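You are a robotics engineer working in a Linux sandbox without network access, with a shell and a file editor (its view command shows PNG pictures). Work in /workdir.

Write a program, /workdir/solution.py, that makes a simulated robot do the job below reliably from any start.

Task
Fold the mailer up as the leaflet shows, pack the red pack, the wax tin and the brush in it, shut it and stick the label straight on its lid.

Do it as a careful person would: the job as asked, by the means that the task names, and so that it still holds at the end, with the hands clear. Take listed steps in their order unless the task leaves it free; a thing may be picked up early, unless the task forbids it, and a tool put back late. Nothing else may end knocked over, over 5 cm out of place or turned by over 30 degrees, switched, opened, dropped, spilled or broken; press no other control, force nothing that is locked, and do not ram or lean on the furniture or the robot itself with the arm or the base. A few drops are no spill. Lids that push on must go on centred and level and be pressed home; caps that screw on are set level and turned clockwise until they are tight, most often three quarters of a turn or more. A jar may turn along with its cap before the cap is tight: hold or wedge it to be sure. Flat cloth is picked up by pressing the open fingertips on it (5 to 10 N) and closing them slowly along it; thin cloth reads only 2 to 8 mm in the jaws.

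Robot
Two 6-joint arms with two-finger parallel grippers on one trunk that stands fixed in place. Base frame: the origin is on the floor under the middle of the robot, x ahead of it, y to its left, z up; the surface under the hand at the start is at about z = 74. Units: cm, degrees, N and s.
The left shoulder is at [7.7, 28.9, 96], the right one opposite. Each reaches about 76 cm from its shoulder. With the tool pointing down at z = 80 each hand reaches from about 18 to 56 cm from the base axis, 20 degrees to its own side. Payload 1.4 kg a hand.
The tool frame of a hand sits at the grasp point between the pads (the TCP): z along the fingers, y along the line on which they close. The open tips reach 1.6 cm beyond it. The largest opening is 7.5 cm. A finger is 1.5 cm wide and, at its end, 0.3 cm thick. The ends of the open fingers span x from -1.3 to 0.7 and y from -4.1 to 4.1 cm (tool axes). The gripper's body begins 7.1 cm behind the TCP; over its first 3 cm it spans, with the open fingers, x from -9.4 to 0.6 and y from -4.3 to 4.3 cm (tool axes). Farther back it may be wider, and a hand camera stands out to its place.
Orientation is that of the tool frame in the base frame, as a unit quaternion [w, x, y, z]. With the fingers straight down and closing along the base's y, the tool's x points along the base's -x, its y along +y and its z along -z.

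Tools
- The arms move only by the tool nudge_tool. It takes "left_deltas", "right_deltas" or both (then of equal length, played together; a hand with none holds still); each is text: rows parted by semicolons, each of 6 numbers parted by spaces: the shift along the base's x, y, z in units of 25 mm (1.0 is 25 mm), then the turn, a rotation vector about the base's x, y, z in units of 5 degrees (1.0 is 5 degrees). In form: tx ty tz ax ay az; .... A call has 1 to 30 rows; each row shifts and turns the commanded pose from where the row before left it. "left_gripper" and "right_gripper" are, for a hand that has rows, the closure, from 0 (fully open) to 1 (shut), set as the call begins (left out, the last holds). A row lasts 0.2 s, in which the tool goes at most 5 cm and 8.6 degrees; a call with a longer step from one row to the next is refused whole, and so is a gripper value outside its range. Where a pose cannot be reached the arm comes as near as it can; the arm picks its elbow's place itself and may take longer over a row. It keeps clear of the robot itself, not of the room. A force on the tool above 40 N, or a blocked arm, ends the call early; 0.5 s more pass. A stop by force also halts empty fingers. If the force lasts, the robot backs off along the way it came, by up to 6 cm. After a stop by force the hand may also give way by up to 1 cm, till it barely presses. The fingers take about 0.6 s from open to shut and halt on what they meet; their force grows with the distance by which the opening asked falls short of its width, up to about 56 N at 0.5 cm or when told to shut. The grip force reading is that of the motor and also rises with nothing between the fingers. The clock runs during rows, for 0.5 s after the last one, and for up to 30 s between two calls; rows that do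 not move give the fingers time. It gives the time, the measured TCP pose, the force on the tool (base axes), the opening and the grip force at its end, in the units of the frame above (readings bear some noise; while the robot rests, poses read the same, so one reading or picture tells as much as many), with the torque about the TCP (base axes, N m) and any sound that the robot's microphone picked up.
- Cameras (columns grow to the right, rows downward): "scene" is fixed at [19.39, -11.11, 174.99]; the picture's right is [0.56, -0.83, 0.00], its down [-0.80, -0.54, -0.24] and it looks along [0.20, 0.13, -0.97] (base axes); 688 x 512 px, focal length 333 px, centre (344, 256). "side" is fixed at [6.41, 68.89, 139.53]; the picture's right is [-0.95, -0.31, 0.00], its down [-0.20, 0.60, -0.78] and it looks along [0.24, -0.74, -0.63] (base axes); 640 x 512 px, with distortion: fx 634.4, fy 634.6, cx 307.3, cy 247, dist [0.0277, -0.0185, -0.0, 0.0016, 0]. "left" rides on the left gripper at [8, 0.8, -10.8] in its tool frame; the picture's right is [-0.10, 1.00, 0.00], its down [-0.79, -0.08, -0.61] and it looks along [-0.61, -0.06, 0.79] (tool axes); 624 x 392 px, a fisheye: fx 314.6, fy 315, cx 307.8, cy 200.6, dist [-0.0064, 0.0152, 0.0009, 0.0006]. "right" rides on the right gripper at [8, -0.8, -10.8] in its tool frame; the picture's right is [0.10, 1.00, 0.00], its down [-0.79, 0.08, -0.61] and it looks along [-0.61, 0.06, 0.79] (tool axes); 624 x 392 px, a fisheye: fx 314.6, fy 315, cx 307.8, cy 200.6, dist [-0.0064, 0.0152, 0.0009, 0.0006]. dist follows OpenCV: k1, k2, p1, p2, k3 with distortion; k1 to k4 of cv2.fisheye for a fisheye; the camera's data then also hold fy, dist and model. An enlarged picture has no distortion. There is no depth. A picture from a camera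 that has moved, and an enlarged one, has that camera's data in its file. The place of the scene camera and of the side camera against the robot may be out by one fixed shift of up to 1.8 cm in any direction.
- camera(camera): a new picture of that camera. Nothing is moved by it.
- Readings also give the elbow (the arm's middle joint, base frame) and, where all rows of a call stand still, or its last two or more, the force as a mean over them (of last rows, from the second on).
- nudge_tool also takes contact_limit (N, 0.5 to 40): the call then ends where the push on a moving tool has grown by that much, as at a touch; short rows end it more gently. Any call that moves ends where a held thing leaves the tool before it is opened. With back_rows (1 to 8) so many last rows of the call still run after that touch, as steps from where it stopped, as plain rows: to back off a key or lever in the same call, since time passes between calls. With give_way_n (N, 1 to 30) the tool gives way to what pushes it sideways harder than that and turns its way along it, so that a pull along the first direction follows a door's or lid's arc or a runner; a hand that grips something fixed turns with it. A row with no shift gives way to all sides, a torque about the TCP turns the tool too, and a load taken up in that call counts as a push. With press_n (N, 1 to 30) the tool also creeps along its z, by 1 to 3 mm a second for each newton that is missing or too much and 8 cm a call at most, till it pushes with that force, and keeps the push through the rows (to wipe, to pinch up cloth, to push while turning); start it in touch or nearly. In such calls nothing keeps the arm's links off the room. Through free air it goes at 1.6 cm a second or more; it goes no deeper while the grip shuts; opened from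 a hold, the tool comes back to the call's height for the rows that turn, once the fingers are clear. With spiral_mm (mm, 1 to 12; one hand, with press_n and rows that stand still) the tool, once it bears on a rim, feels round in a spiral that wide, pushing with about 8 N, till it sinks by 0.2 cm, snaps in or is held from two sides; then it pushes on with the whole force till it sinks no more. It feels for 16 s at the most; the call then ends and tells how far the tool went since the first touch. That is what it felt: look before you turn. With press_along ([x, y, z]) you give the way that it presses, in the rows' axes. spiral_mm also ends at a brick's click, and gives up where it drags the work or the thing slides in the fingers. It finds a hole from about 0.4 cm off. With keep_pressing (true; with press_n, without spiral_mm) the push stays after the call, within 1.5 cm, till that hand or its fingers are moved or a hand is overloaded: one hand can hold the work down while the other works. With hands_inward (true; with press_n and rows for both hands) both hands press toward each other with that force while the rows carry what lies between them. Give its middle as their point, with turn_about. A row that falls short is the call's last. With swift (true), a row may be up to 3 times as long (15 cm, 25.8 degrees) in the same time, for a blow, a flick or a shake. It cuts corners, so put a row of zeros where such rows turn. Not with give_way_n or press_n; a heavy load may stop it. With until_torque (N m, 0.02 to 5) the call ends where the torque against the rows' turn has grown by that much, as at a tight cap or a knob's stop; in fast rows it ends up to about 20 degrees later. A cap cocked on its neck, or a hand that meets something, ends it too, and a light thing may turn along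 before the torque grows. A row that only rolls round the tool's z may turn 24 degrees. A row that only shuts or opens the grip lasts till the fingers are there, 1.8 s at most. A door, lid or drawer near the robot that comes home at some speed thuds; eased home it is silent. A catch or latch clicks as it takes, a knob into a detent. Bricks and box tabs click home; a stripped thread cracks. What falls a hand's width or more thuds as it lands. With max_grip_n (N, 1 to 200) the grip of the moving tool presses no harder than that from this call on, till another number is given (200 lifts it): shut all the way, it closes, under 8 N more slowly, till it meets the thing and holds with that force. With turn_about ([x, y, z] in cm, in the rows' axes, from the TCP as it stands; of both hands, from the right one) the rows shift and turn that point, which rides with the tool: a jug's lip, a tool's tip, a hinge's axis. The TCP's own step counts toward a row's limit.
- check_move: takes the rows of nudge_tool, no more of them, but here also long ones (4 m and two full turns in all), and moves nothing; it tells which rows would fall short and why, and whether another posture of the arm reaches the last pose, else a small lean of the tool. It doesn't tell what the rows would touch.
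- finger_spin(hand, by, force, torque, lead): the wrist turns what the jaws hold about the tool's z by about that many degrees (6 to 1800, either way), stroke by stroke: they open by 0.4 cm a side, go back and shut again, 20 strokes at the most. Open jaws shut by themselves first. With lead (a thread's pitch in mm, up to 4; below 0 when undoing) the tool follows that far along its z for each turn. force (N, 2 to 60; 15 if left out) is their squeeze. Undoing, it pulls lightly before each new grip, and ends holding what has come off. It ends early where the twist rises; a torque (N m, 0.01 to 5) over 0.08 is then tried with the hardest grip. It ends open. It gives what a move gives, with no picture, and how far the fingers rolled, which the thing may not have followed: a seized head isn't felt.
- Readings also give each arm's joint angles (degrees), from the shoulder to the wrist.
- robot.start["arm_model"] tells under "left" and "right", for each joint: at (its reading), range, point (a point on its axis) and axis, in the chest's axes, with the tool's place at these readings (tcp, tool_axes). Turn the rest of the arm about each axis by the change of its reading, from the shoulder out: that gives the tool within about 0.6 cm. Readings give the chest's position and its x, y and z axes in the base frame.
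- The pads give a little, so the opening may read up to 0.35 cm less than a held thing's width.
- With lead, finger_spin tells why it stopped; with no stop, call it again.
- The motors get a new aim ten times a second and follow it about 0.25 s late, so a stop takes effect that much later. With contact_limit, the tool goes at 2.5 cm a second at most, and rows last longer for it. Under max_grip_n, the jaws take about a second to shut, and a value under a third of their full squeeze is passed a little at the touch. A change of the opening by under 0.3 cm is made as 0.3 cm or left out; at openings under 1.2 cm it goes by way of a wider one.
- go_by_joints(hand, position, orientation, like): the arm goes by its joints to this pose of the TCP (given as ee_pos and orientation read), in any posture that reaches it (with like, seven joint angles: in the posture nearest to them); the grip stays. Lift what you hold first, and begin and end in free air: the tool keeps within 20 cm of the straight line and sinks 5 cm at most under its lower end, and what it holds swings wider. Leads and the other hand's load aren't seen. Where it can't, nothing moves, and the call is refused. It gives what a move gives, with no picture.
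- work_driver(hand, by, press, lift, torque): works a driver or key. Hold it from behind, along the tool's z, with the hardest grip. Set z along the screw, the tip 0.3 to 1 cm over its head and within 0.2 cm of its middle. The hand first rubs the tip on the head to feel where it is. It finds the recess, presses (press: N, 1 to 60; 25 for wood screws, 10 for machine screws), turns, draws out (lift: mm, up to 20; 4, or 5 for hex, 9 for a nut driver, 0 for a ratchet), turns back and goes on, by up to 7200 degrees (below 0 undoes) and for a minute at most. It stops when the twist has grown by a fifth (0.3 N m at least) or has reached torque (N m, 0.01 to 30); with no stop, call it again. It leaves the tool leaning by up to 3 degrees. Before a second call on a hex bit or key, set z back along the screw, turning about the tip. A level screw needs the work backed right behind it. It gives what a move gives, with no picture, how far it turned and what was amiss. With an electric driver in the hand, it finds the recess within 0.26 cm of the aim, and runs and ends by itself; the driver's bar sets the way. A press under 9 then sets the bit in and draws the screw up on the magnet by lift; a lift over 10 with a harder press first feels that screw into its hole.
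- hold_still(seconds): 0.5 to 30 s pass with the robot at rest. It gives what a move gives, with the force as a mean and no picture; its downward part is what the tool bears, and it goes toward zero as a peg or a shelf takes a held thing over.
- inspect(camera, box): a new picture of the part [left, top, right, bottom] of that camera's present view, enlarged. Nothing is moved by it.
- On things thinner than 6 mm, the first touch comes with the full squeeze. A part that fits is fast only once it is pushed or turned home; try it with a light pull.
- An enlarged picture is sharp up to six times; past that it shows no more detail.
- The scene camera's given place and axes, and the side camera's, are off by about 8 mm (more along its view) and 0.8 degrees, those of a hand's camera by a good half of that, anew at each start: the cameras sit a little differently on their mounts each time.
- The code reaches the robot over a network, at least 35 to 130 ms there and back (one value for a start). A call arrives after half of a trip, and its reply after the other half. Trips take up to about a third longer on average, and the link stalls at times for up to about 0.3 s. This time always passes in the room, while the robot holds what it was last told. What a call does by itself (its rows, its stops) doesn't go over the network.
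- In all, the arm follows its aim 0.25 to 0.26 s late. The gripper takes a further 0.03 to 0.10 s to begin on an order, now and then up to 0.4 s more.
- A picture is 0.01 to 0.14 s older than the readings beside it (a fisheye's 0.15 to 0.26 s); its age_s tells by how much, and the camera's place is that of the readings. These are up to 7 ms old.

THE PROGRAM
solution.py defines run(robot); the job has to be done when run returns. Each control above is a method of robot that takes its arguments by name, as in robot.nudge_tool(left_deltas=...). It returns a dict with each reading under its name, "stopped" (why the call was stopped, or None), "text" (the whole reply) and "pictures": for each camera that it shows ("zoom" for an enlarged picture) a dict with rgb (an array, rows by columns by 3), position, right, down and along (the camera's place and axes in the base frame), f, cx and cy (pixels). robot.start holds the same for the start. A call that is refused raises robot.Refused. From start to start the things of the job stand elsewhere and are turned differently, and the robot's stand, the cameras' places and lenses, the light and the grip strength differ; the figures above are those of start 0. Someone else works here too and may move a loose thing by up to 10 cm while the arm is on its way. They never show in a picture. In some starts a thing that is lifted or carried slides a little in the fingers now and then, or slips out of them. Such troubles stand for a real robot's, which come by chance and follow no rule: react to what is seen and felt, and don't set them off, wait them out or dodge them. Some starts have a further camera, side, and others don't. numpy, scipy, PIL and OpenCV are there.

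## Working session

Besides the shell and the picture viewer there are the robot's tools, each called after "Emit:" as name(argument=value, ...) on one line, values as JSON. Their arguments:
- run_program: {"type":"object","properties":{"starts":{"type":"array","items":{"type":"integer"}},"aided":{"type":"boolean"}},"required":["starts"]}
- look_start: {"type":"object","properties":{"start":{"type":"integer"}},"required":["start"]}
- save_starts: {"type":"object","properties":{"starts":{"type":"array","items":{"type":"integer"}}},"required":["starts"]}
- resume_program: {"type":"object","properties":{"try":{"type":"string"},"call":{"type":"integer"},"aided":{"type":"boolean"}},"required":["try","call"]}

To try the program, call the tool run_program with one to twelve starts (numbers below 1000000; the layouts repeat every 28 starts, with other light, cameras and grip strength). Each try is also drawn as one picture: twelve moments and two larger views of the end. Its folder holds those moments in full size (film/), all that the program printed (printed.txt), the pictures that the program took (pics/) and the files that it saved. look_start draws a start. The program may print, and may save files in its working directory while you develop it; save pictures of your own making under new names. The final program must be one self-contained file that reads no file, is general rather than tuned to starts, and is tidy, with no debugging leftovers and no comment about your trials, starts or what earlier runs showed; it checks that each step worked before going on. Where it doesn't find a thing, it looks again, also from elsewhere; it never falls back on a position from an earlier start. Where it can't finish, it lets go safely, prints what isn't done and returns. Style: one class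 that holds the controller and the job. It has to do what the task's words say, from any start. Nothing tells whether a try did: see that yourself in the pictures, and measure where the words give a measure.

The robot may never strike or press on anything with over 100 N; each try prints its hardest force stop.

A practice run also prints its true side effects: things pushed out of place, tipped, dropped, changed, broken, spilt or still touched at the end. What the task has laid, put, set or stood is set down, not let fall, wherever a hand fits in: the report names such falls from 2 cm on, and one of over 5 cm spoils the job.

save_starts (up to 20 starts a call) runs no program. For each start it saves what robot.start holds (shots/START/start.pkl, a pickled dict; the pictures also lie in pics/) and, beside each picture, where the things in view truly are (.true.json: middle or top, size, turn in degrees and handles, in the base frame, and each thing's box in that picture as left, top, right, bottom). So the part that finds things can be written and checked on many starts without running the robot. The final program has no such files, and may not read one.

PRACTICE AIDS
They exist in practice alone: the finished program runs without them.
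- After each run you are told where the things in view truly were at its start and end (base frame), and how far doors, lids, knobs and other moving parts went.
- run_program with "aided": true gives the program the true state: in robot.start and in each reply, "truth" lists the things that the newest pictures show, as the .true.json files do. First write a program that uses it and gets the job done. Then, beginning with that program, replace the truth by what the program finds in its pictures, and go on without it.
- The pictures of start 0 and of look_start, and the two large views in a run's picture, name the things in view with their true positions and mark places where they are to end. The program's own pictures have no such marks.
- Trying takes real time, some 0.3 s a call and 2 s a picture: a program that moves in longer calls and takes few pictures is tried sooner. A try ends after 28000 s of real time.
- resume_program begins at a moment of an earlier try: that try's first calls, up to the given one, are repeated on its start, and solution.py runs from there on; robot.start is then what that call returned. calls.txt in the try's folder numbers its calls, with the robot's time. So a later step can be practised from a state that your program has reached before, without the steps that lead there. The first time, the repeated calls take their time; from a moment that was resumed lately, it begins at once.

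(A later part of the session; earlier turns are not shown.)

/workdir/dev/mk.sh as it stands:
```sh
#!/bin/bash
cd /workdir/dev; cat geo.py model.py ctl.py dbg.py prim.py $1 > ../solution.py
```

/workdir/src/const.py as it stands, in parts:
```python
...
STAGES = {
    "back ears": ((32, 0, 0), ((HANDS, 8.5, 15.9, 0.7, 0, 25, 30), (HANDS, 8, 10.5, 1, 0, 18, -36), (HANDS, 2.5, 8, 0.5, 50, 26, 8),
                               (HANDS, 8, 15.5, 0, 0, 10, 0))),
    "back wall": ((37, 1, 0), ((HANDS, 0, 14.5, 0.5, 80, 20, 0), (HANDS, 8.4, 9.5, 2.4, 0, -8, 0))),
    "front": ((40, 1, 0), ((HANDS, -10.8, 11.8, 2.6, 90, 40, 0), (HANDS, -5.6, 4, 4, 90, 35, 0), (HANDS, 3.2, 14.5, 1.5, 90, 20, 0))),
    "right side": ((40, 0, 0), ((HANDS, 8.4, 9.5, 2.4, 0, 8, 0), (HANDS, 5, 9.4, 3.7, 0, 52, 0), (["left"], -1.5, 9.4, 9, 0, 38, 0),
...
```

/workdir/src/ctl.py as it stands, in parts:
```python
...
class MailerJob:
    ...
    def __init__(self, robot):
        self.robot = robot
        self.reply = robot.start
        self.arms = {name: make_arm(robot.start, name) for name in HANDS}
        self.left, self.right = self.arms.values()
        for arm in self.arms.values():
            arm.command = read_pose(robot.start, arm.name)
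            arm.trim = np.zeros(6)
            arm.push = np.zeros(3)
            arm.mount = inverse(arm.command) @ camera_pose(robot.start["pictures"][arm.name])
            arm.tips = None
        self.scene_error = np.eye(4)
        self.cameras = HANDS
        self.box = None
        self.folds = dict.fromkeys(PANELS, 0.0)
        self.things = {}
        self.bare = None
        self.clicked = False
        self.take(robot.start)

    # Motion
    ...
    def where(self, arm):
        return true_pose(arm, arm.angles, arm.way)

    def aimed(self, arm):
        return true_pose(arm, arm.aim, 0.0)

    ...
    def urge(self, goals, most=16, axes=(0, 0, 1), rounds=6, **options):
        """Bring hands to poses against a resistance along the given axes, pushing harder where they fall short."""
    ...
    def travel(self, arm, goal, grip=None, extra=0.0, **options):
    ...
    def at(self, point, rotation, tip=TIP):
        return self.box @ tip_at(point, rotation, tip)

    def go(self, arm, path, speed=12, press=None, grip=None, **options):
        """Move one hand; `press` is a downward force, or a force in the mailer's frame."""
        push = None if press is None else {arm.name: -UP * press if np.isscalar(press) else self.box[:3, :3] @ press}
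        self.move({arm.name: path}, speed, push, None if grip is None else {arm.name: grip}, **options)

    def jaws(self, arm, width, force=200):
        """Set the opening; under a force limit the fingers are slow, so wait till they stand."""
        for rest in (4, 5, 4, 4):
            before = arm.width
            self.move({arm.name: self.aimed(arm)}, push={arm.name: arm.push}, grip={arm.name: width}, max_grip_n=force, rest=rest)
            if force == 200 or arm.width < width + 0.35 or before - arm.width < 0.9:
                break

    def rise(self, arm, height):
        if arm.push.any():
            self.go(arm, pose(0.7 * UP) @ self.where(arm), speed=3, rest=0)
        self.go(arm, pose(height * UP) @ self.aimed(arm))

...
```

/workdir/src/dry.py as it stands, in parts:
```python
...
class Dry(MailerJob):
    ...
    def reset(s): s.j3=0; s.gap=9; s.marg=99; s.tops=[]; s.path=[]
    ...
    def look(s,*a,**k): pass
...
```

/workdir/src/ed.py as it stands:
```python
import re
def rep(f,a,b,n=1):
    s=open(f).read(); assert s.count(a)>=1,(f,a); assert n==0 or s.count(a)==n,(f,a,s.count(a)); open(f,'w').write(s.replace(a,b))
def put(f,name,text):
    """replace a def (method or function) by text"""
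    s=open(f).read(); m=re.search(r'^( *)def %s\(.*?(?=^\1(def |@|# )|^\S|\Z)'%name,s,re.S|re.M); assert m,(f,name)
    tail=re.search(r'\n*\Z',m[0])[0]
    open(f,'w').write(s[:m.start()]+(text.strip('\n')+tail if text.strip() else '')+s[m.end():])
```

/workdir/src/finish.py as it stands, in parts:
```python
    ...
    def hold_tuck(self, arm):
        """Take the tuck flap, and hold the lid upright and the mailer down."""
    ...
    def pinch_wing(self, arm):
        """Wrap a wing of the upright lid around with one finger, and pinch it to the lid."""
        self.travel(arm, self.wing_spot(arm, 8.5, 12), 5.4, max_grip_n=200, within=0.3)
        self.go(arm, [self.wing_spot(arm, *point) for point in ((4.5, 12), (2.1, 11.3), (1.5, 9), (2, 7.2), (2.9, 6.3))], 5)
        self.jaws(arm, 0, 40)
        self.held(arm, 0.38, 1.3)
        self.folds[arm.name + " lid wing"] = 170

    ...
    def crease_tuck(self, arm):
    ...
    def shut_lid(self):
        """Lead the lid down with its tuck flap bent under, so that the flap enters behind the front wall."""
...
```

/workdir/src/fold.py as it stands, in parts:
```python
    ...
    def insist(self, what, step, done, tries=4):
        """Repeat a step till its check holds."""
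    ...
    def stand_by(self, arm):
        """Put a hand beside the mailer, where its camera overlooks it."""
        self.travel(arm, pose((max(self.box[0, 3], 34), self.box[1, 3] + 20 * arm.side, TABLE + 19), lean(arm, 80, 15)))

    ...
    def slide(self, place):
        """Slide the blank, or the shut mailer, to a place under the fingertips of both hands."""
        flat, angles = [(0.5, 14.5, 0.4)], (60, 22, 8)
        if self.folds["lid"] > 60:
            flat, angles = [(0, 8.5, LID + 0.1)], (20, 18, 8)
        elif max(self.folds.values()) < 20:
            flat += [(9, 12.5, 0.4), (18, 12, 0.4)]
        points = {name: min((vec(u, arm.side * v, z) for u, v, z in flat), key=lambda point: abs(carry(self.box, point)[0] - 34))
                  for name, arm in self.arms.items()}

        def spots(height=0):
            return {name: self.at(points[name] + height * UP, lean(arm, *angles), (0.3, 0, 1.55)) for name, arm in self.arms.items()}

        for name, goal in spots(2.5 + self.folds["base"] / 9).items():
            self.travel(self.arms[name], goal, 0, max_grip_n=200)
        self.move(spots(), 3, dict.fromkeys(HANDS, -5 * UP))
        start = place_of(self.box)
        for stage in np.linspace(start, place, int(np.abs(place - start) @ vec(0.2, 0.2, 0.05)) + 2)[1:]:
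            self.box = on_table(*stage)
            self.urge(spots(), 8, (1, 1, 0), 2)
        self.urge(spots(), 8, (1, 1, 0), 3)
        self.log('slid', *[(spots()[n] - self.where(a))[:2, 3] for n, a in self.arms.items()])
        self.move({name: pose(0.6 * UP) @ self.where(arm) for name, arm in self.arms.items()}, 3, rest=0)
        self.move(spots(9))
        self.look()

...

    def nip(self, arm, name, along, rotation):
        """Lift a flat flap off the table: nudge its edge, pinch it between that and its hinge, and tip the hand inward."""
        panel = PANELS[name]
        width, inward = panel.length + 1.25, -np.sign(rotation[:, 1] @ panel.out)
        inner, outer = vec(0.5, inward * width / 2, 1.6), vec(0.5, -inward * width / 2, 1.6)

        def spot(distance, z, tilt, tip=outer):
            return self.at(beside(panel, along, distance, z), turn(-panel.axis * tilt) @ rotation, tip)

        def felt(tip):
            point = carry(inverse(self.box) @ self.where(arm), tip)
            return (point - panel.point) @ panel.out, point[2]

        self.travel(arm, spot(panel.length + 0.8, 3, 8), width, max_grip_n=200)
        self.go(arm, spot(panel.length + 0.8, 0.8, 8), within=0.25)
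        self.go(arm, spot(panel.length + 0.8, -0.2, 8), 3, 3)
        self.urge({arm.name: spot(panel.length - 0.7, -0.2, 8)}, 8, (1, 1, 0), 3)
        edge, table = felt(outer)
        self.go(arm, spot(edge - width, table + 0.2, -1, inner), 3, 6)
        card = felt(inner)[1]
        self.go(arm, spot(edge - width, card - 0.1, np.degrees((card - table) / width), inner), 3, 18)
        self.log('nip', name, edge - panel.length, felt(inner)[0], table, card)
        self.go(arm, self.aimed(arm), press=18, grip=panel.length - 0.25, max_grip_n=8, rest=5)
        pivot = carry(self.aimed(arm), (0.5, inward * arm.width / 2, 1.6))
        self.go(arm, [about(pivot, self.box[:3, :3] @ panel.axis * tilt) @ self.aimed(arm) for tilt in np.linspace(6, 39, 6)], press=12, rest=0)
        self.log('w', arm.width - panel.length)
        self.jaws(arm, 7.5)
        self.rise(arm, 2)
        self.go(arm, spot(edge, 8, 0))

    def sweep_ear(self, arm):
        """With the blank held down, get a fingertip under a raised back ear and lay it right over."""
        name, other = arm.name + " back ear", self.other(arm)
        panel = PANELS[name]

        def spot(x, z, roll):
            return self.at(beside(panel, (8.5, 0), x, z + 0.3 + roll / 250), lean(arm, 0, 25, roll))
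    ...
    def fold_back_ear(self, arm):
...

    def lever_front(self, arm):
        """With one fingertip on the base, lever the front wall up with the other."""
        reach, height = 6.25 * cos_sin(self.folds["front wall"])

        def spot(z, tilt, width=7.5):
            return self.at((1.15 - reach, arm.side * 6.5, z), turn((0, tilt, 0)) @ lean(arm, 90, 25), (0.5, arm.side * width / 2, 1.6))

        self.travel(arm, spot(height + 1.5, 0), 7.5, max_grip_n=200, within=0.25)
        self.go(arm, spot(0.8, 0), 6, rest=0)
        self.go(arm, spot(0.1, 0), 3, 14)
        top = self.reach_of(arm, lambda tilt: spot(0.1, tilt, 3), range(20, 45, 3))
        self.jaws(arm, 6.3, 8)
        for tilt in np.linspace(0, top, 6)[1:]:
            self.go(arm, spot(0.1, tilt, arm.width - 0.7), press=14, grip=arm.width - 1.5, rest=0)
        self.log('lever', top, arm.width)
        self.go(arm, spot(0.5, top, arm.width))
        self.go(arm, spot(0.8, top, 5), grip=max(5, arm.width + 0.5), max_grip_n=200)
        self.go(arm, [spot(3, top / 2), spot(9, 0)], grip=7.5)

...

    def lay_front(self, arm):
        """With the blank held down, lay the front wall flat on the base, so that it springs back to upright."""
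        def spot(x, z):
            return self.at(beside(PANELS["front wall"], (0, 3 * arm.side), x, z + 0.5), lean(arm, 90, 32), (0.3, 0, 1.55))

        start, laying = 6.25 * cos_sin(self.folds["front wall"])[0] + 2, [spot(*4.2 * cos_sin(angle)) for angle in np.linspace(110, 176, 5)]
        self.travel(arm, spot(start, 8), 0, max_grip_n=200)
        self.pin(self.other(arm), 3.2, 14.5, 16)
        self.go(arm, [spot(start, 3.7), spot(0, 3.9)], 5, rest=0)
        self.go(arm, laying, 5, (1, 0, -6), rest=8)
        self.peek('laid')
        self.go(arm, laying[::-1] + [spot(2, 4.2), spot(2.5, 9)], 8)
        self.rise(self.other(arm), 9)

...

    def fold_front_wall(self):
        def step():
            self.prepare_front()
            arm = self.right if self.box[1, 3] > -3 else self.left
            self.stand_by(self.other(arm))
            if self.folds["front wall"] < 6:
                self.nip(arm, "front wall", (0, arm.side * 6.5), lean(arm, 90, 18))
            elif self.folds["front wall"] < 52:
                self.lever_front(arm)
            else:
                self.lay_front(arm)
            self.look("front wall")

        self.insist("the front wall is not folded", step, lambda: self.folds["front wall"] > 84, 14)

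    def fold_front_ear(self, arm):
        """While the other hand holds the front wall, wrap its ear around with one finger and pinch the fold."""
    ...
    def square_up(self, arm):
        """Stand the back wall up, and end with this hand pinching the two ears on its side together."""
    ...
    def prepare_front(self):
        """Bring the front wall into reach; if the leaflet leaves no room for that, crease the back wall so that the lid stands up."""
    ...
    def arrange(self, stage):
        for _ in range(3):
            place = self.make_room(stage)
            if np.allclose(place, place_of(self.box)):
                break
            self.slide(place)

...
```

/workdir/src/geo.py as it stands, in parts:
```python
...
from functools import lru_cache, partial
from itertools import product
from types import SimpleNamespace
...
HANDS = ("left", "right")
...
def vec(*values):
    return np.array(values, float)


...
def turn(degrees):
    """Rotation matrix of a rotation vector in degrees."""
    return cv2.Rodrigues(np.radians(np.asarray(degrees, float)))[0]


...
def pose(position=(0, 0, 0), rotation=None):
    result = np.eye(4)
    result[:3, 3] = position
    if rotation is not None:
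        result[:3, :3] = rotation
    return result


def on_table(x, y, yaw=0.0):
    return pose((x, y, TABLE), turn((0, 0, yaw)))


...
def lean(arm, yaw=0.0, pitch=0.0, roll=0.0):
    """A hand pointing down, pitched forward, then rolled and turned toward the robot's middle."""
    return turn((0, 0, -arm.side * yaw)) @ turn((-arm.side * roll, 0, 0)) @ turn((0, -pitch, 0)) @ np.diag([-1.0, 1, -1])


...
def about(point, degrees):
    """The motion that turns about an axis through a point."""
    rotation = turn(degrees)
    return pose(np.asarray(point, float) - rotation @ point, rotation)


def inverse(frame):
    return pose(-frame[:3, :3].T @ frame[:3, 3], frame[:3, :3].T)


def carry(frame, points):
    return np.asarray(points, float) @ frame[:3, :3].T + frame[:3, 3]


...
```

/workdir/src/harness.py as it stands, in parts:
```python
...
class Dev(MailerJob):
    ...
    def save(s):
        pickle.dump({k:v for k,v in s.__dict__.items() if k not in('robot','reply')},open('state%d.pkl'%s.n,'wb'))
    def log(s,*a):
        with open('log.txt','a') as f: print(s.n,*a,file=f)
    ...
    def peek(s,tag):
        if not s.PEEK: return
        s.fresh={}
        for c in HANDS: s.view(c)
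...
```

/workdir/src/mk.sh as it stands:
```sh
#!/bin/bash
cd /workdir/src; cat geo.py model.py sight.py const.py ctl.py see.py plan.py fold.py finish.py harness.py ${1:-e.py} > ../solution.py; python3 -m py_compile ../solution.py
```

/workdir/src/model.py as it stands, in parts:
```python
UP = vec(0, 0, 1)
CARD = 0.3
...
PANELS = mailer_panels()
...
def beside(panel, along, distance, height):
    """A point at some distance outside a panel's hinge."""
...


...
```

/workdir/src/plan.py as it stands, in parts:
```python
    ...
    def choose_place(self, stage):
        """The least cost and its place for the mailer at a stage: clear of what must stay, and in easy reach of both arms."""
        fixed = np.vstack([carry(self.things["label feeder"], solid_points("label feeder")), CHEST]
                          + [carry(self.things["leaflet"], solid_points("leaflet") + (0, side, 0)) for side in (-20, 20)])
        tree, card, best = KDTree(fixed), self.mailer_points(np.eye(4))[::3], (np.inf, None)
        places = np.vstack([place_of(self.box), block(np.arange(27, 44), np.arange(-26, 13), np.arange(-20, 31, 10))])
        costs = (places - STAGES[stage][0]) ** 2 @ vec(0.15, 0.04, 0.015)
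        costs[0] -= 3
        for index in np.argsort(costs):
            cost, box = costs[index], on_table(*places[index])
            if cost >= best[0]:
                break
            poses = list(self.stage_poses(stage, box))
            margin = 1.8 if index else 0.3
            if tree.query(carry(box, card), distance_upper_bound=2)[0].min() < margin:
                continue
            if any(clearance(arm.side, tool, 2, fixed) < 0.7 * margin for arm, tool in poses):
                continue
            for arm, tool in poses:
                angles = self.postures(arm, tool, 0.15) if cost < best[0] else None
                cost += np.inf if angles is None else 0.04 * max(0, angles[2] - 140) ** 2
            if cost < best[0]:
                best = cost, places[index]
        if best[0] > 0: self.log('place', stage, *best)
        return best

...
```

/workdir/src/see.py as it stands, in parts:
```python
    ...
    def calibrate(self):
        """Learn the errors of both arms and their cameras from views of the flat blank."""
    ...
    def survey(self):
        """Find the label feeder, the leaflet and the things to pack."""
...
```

```bash
cd /workdir/src && python3 - <<'E'
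from ed import *
put('fold.py','pin','''
    def pin(self, arm, u, v, force, angles=(90, 20), width=0):
        """Hold the blank down under the fingertips."""
        spot = self.at((u, arm.side * v, 0.5), lean(arm, *angles))
        self.travel(arm, pose(UP * (1.5 + (5.65 - u) * max(0, self.folds["base"]) / 45)) @ spot, width, max_grip_n=200)
        self.go(arm, spot, 3, force)
''')
put('fold.py','nip','''
    def nip(self, arm, name, along, rotation):
        """Lift a flat flap off the table: pinch it between its edge and its hinge, and tip the hand inward."""
        panel = PANELS[name]
        width, inward = panel.length + 1.25, -np.sign(rotation[:, 1] @ panel.out)
        inner, outer = vec(0.5, inward * width / 2, 1.6), vec(0.5, -inward * width / 2, 1.6)

        def spot(distance, z, tilt, tip=inner):
            return self.at(beside(panel, along, distance, z), turn(-panel.axis * tilt) @ rotation, tip)

        def felt(tip):
            point = carry(inverse(self.box) @ self.where(arm), tip)
            return (point - panel.point) @ panel.out, point[2]

        wanted = aim = next(self.nip_places[name])
        self.travel(arm, spot(panel.length + 1, 3, 8, outer), width, max_grip_n=200)
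        self.go(arm, spot(panel.length + 1, 0.8, 8, outer), within=0.25)
        self.go(arm, spot(panel.length + 1, -0.2, 8, outer), 3, 5)
        table = felt(outer)[1]
        for _ in range(4):
            self.go(arm, spot(aim, table + 0.9, -1), 3)
            self.go(arm, spot(aim, table + 0.2, -1), 3, 6)
            landed, card = felt(inner)
            self.log('touch', aim, landed, card - table)
            if abs(landed - wanted) < 0.22:
                break
            aim += 0.8 * (wanted - landed)
        self.go(arm, spot(aim, card - 0.1, np.degrees((card - table) / width)), 3, 20)
        self.log('nip', name, felt(inner)[0])
        self.go(arm, self.aimed(arm), press=20, grip=panel.length - 0.25, max_grip_n=8, rest=5)
        pivot = carry(self.aimed(arm), (0.5, inward * arm.width / 2, 1.6))
        self.go(arm, [about(pivot, self.box[:3, :3] @ panel.axis * tilt) @ self.aimed(arm) for tilt in np.linspace(6, 39, 6)], press=12, rest=0)
        self.jaws(arm, 7.5)
        self.rise(arm, 2)
        self.go(arm, spot(aim, 8, 0))
''')
put('fold.py','lever_front','''
    def sweep_front(self):
        """Hook one finger under the raised front wall and stand it up; with the other finger on the base, lay it right over."""
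        arm, other, panel = self.right, self.left, PANELS["front wall"]

        def spot(x, z, tilt, finger=3.75):
            return self.at(beside(panel, (0, -3), x, z + CARD), turn((0, tilt, 0)) @ lean(arm, 90, 30), (0.5, finger, 1.6))

        rising = [(4.9, 0.3, -25), (3.6, 2, -25), (2.3, 3.2, -15), (0.8, 3.8, 0), (-0.4, 3.9, 12), (-0.9, 3.9, 24)]
        rising = rising[int(np.clip((self.folds["front wall"] - 15) / 20, 0, 3)):]
        x, z, tilt = rising[0]
        self.travel(arm, spot(x + 2.2, z + 3, tilt), 7.5, max_grip_n=200)
        self.pin(other, 2.2, 8.2, 20, (90, 34), 5)
        self.go(arm, spot(x + 2.2, z, tilt), within=0.2)
        self.go(arm, [spot(*point) for point in rising], 5)
        self.urge({arm.name: spot(-7.3, 0.8, 24, -3.75)}, 4, (1, 1, 0), 3)
        self.go(arm, spot(-7.3, -0.1, 24, -3.75), 3, (1, 0, -12))
        landed = carry(inverse(self.box) @ self.where(arm), (0.5, -3.75, 1.6))[0] + 5.65
        self.peek('stood %.1f' % landed)
        self.rise(other, 9)
        for width, tilt in ((6.2, 24), (5, 23), (landed - 3.3, 18), (landed - 3.3, 7)):
            self.go(arm, spot(-landed, -0.1, tilt, -width / 2), 4, 18, width, max_grip_n=25)
        self.peek('laid')
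        self.go(arm, spot(-landed, -0.1, 22, -3.75), 4, 8, 7.5)
        self.go(arm, [spot(0.5, 4, 20), spot(2, 4.5, 0), spot(2, 9, 0)], 6)
''')
put('fold.py','lay_front','')
put('fold.py','fold_front_wall','''
    def fold_front_wall(self):
        def step():
            self.prepare_front()
            self.stand_by(self.left)
            if self.folds["front wall"] < 7:
                self.nip(self.right, "front wall", (0, -6.5), lean(self.right, 90, 18))
            else:
                self.sweep_front()
            self.look("front wall")

        self.insist("the front wall is not folded", step, lambda: self.folds["front wall"] > 84, 10)
''')
rep('fold.py','dict.fromkeys(HANDS, -5 * UP)','dict.fromkeys(HANDS, -10 * UP)')
rep('ctl.py','        self.clicked = False\n','        self.clicked = False\n        self.nip_places = {name: cycle((-0.75, -1.0, -0.5)) for name in PANELS}\n')
rep('geo.py','from itertools import product','from itertools import cycle, product')
rep('const.py','''    "front": ((40, 1, 0), ((HANDS, -10.8, 11.8, 2.6, 90, 40, 0), (HANDS, -5.6, 4, 4, 90, 35, 0), (HANDS, 3.2, 14.5, 1.5, 90, 20, 0))),''','''    "front": ((39, 1, 0), ((HANDS, -10.8, 11.8, 2.6, 90, 40, 0), (HANDS, -5.6, 4, 4, 90, 35, 0), (HANDS, 3.2, 14.5, 1.5, 90, 20, 0))),''')
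E
./mk.sh; cat > t4.py <<'E'
from dry import *
s=Dry(); L,R=s.left,s.right; s.stand_by=lambda a:0; s.prepare_front=lambda:0
def F(**k): s.folds=dict.fromkeys(PANELS,0.); s.folds.update({n.replace('_',' '):v for n,v in k.items()})
S=dict(ears=lambda:[F(),[(s.nip(a,a.name+' back ear',(8,0),lean(a,0,10)),s.sweep_ear(a)) for a in(L,R)]],
 nip=lambda:[F(),s.nip(R,'front wall',(0,-6.5),lean(R,90,18))],
 front=lambda:[F(front_wall=13),s.sweep_front()],
 fears=lambda:[F(),setattr(s,'insist',lambda w,st,*a:st()),s.fold_front_ear(R),s.fold_front_ear(L)],
 square=lambda:[F(),s.square_up(L)],
 lid=lambda:[s.hold_tuck(R),s.pinch_wing(L),s.hold_tuck(L),s.pinch_wing(R),s.crease_tuck(L),s.shut_lid()])
for n in sys.argv[1:]:
    ys=(12,6,0,-6,-12,-18); print(n,ys)
    for x in (44,42,40,38,36,34):
        o=''
        for y in ys:
            s.box=on_table(x,y); s.reset()
            try: S[n](); o+='%7s'%('%d%s%s'%(s.j3,'P' if s.gap<.7 else '',''.join('/%d'%t for t in s.tops[-1:])))
            except Trouble as e: o+='%7s'%('x'+('L' if 'left' in str(e) else 'R'))
        print(x,o)
E
python3 t4.py nip front fears
```

```text
nip (12, 6, 0, -6, -12, -18)
44      95    109    121    130    136    139
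42      99    113    125    134    141    144
40     102    117    129    138    145    149
38     105    120    132    142    149    153
36     108    123    136    146    154    158
34    111P   126P   139P   149P   158P   162P
front (12, 6, 0, -6, -12, -18)
44     112    126    138    147    154    157
42      xR    129    141    151    159    162
40     118    132    144    155    163    166
38     120    134    147    158    167    171
36    122P   136P   149P   161P   170P   171P
34    128P   138P   152P   164P   171P   171P
fears (12, 6, 0, -6, -12, -18)
44     136    135    135    135    136    135
42     141    140    140    140    141    140
40     145    145    145    145    145    145
38     150    150    150    150    150    150
36     155    155    155    155    155    154
34    159P   160P   159P   160P   159P   159P
```

```bash
cd /workdir/src && python3 - <<'E'
from ed import *
rep('fold.py','def sweep_front(self):','def sweep_front(self, arm):')
rep('fold.py','arm, other, panel = self.right, self.left, PANELS["front wall"]','other, panel = self.other(arm), PANELS["front wall"]')
rep('fold.py','beside(panel, (0, -3), x, z + CARD), turn((0, tilt, 0)) @ lean(arm, 90, 30), (0.5, finger, 1.6))','beside(panel, (0, 3 * arm.side), x, z + CARD), turn((0, tilt, 0)) @ lean(arm, 90, 28), (0.5, -arm.side * finger, 1.6))')
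rep('fold.py','self.where(arm), (0.5, -3.75, 1.6))[0]','self.where(arm), (0.5, arm.side * 3.75, 1.6))[0]')
rep('fold.py','''            self.stand_by(self.left)
            if self.folds["front wall"] < 7:
                self.nip(self.right, "front wall", (0, -6.5), lean(self.right, 90, 18))
            else:
                self.sweep_front()''','''            arm = self.right if self.box[1, 3] > -2 else self.left
            self.stand_by(self.other(arm))
            if self.folds["front wall"] < 7:
                self.nip(arm, "front wall", (0, 6.5 * arm.side), lean(arm, 90, 18))
            else:
                self.sweep_front(arm)''')
rep('const.py','"front": ((39, 1, 0)','"front": ((40, 2, 0)')
rep('plan.py',"        if best[0] > 0: self.log('place', stage, *best)\n","")
rep('fold.py',"        self.log('slid', *[(spots()[n] - self.where(a))[:2, 3] for n, a in self.arms.items()])\n","        self.log('slid', place)\n")
E
cat > e1.py <<'E'
def go(robot):
    s=Dev(robot); t=time.time()
    s.calibrate(); s.survey()
    for a in s.arms.values(): s.fold_back_ear(a)
    s.prepare_front(); s.log('READY'); s.save()
    ins=s.insist; s.insist=lambda w,st,d,t=4: ins(w,st,d,min(t,4))
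    s.fold_front_wall()
    for a in s.arms.values(): s.fold_front_ear(a)
    s.arrange("right side"); s.log('READY2'); s.save()
E
./mk.sh e1.py; python3 t4.py front; python3 -c "
import pickle,itertools,sys; print(sys.version); pickle.dumps(itertools.cycle((1,2)))"
```

```text
front (12, 6, 0, -6, -12, -18)
3.13.15 (main, Aug  5 2026, 12:25:43) [GCC 15.3.0]Traceback (most recent call last):
  File "/workdir/src/t4.py", line 16, in <module>
    try: S[n](); o+='%7s'%('%d%s%s'%(s.j3,'P' if s.gap<.7 else '',''.join('/%d'%t for t in s.tops[-1:])))
         ~~~~^^
  File "/workdir/src/t4.py", line 6, in <lambda>
    front=lambda:[F(front_wall=13),s.sweep_front()],
                                   ~~~~~~~~~~~~~^^
TypeError: MailerJob.sweep_front() missing 1 required positional argument: 'arm'
<string>:2: DeprecationWarning: Pickle, copy, and deepcopy support will be removed from itertools in Python 3.14.
```

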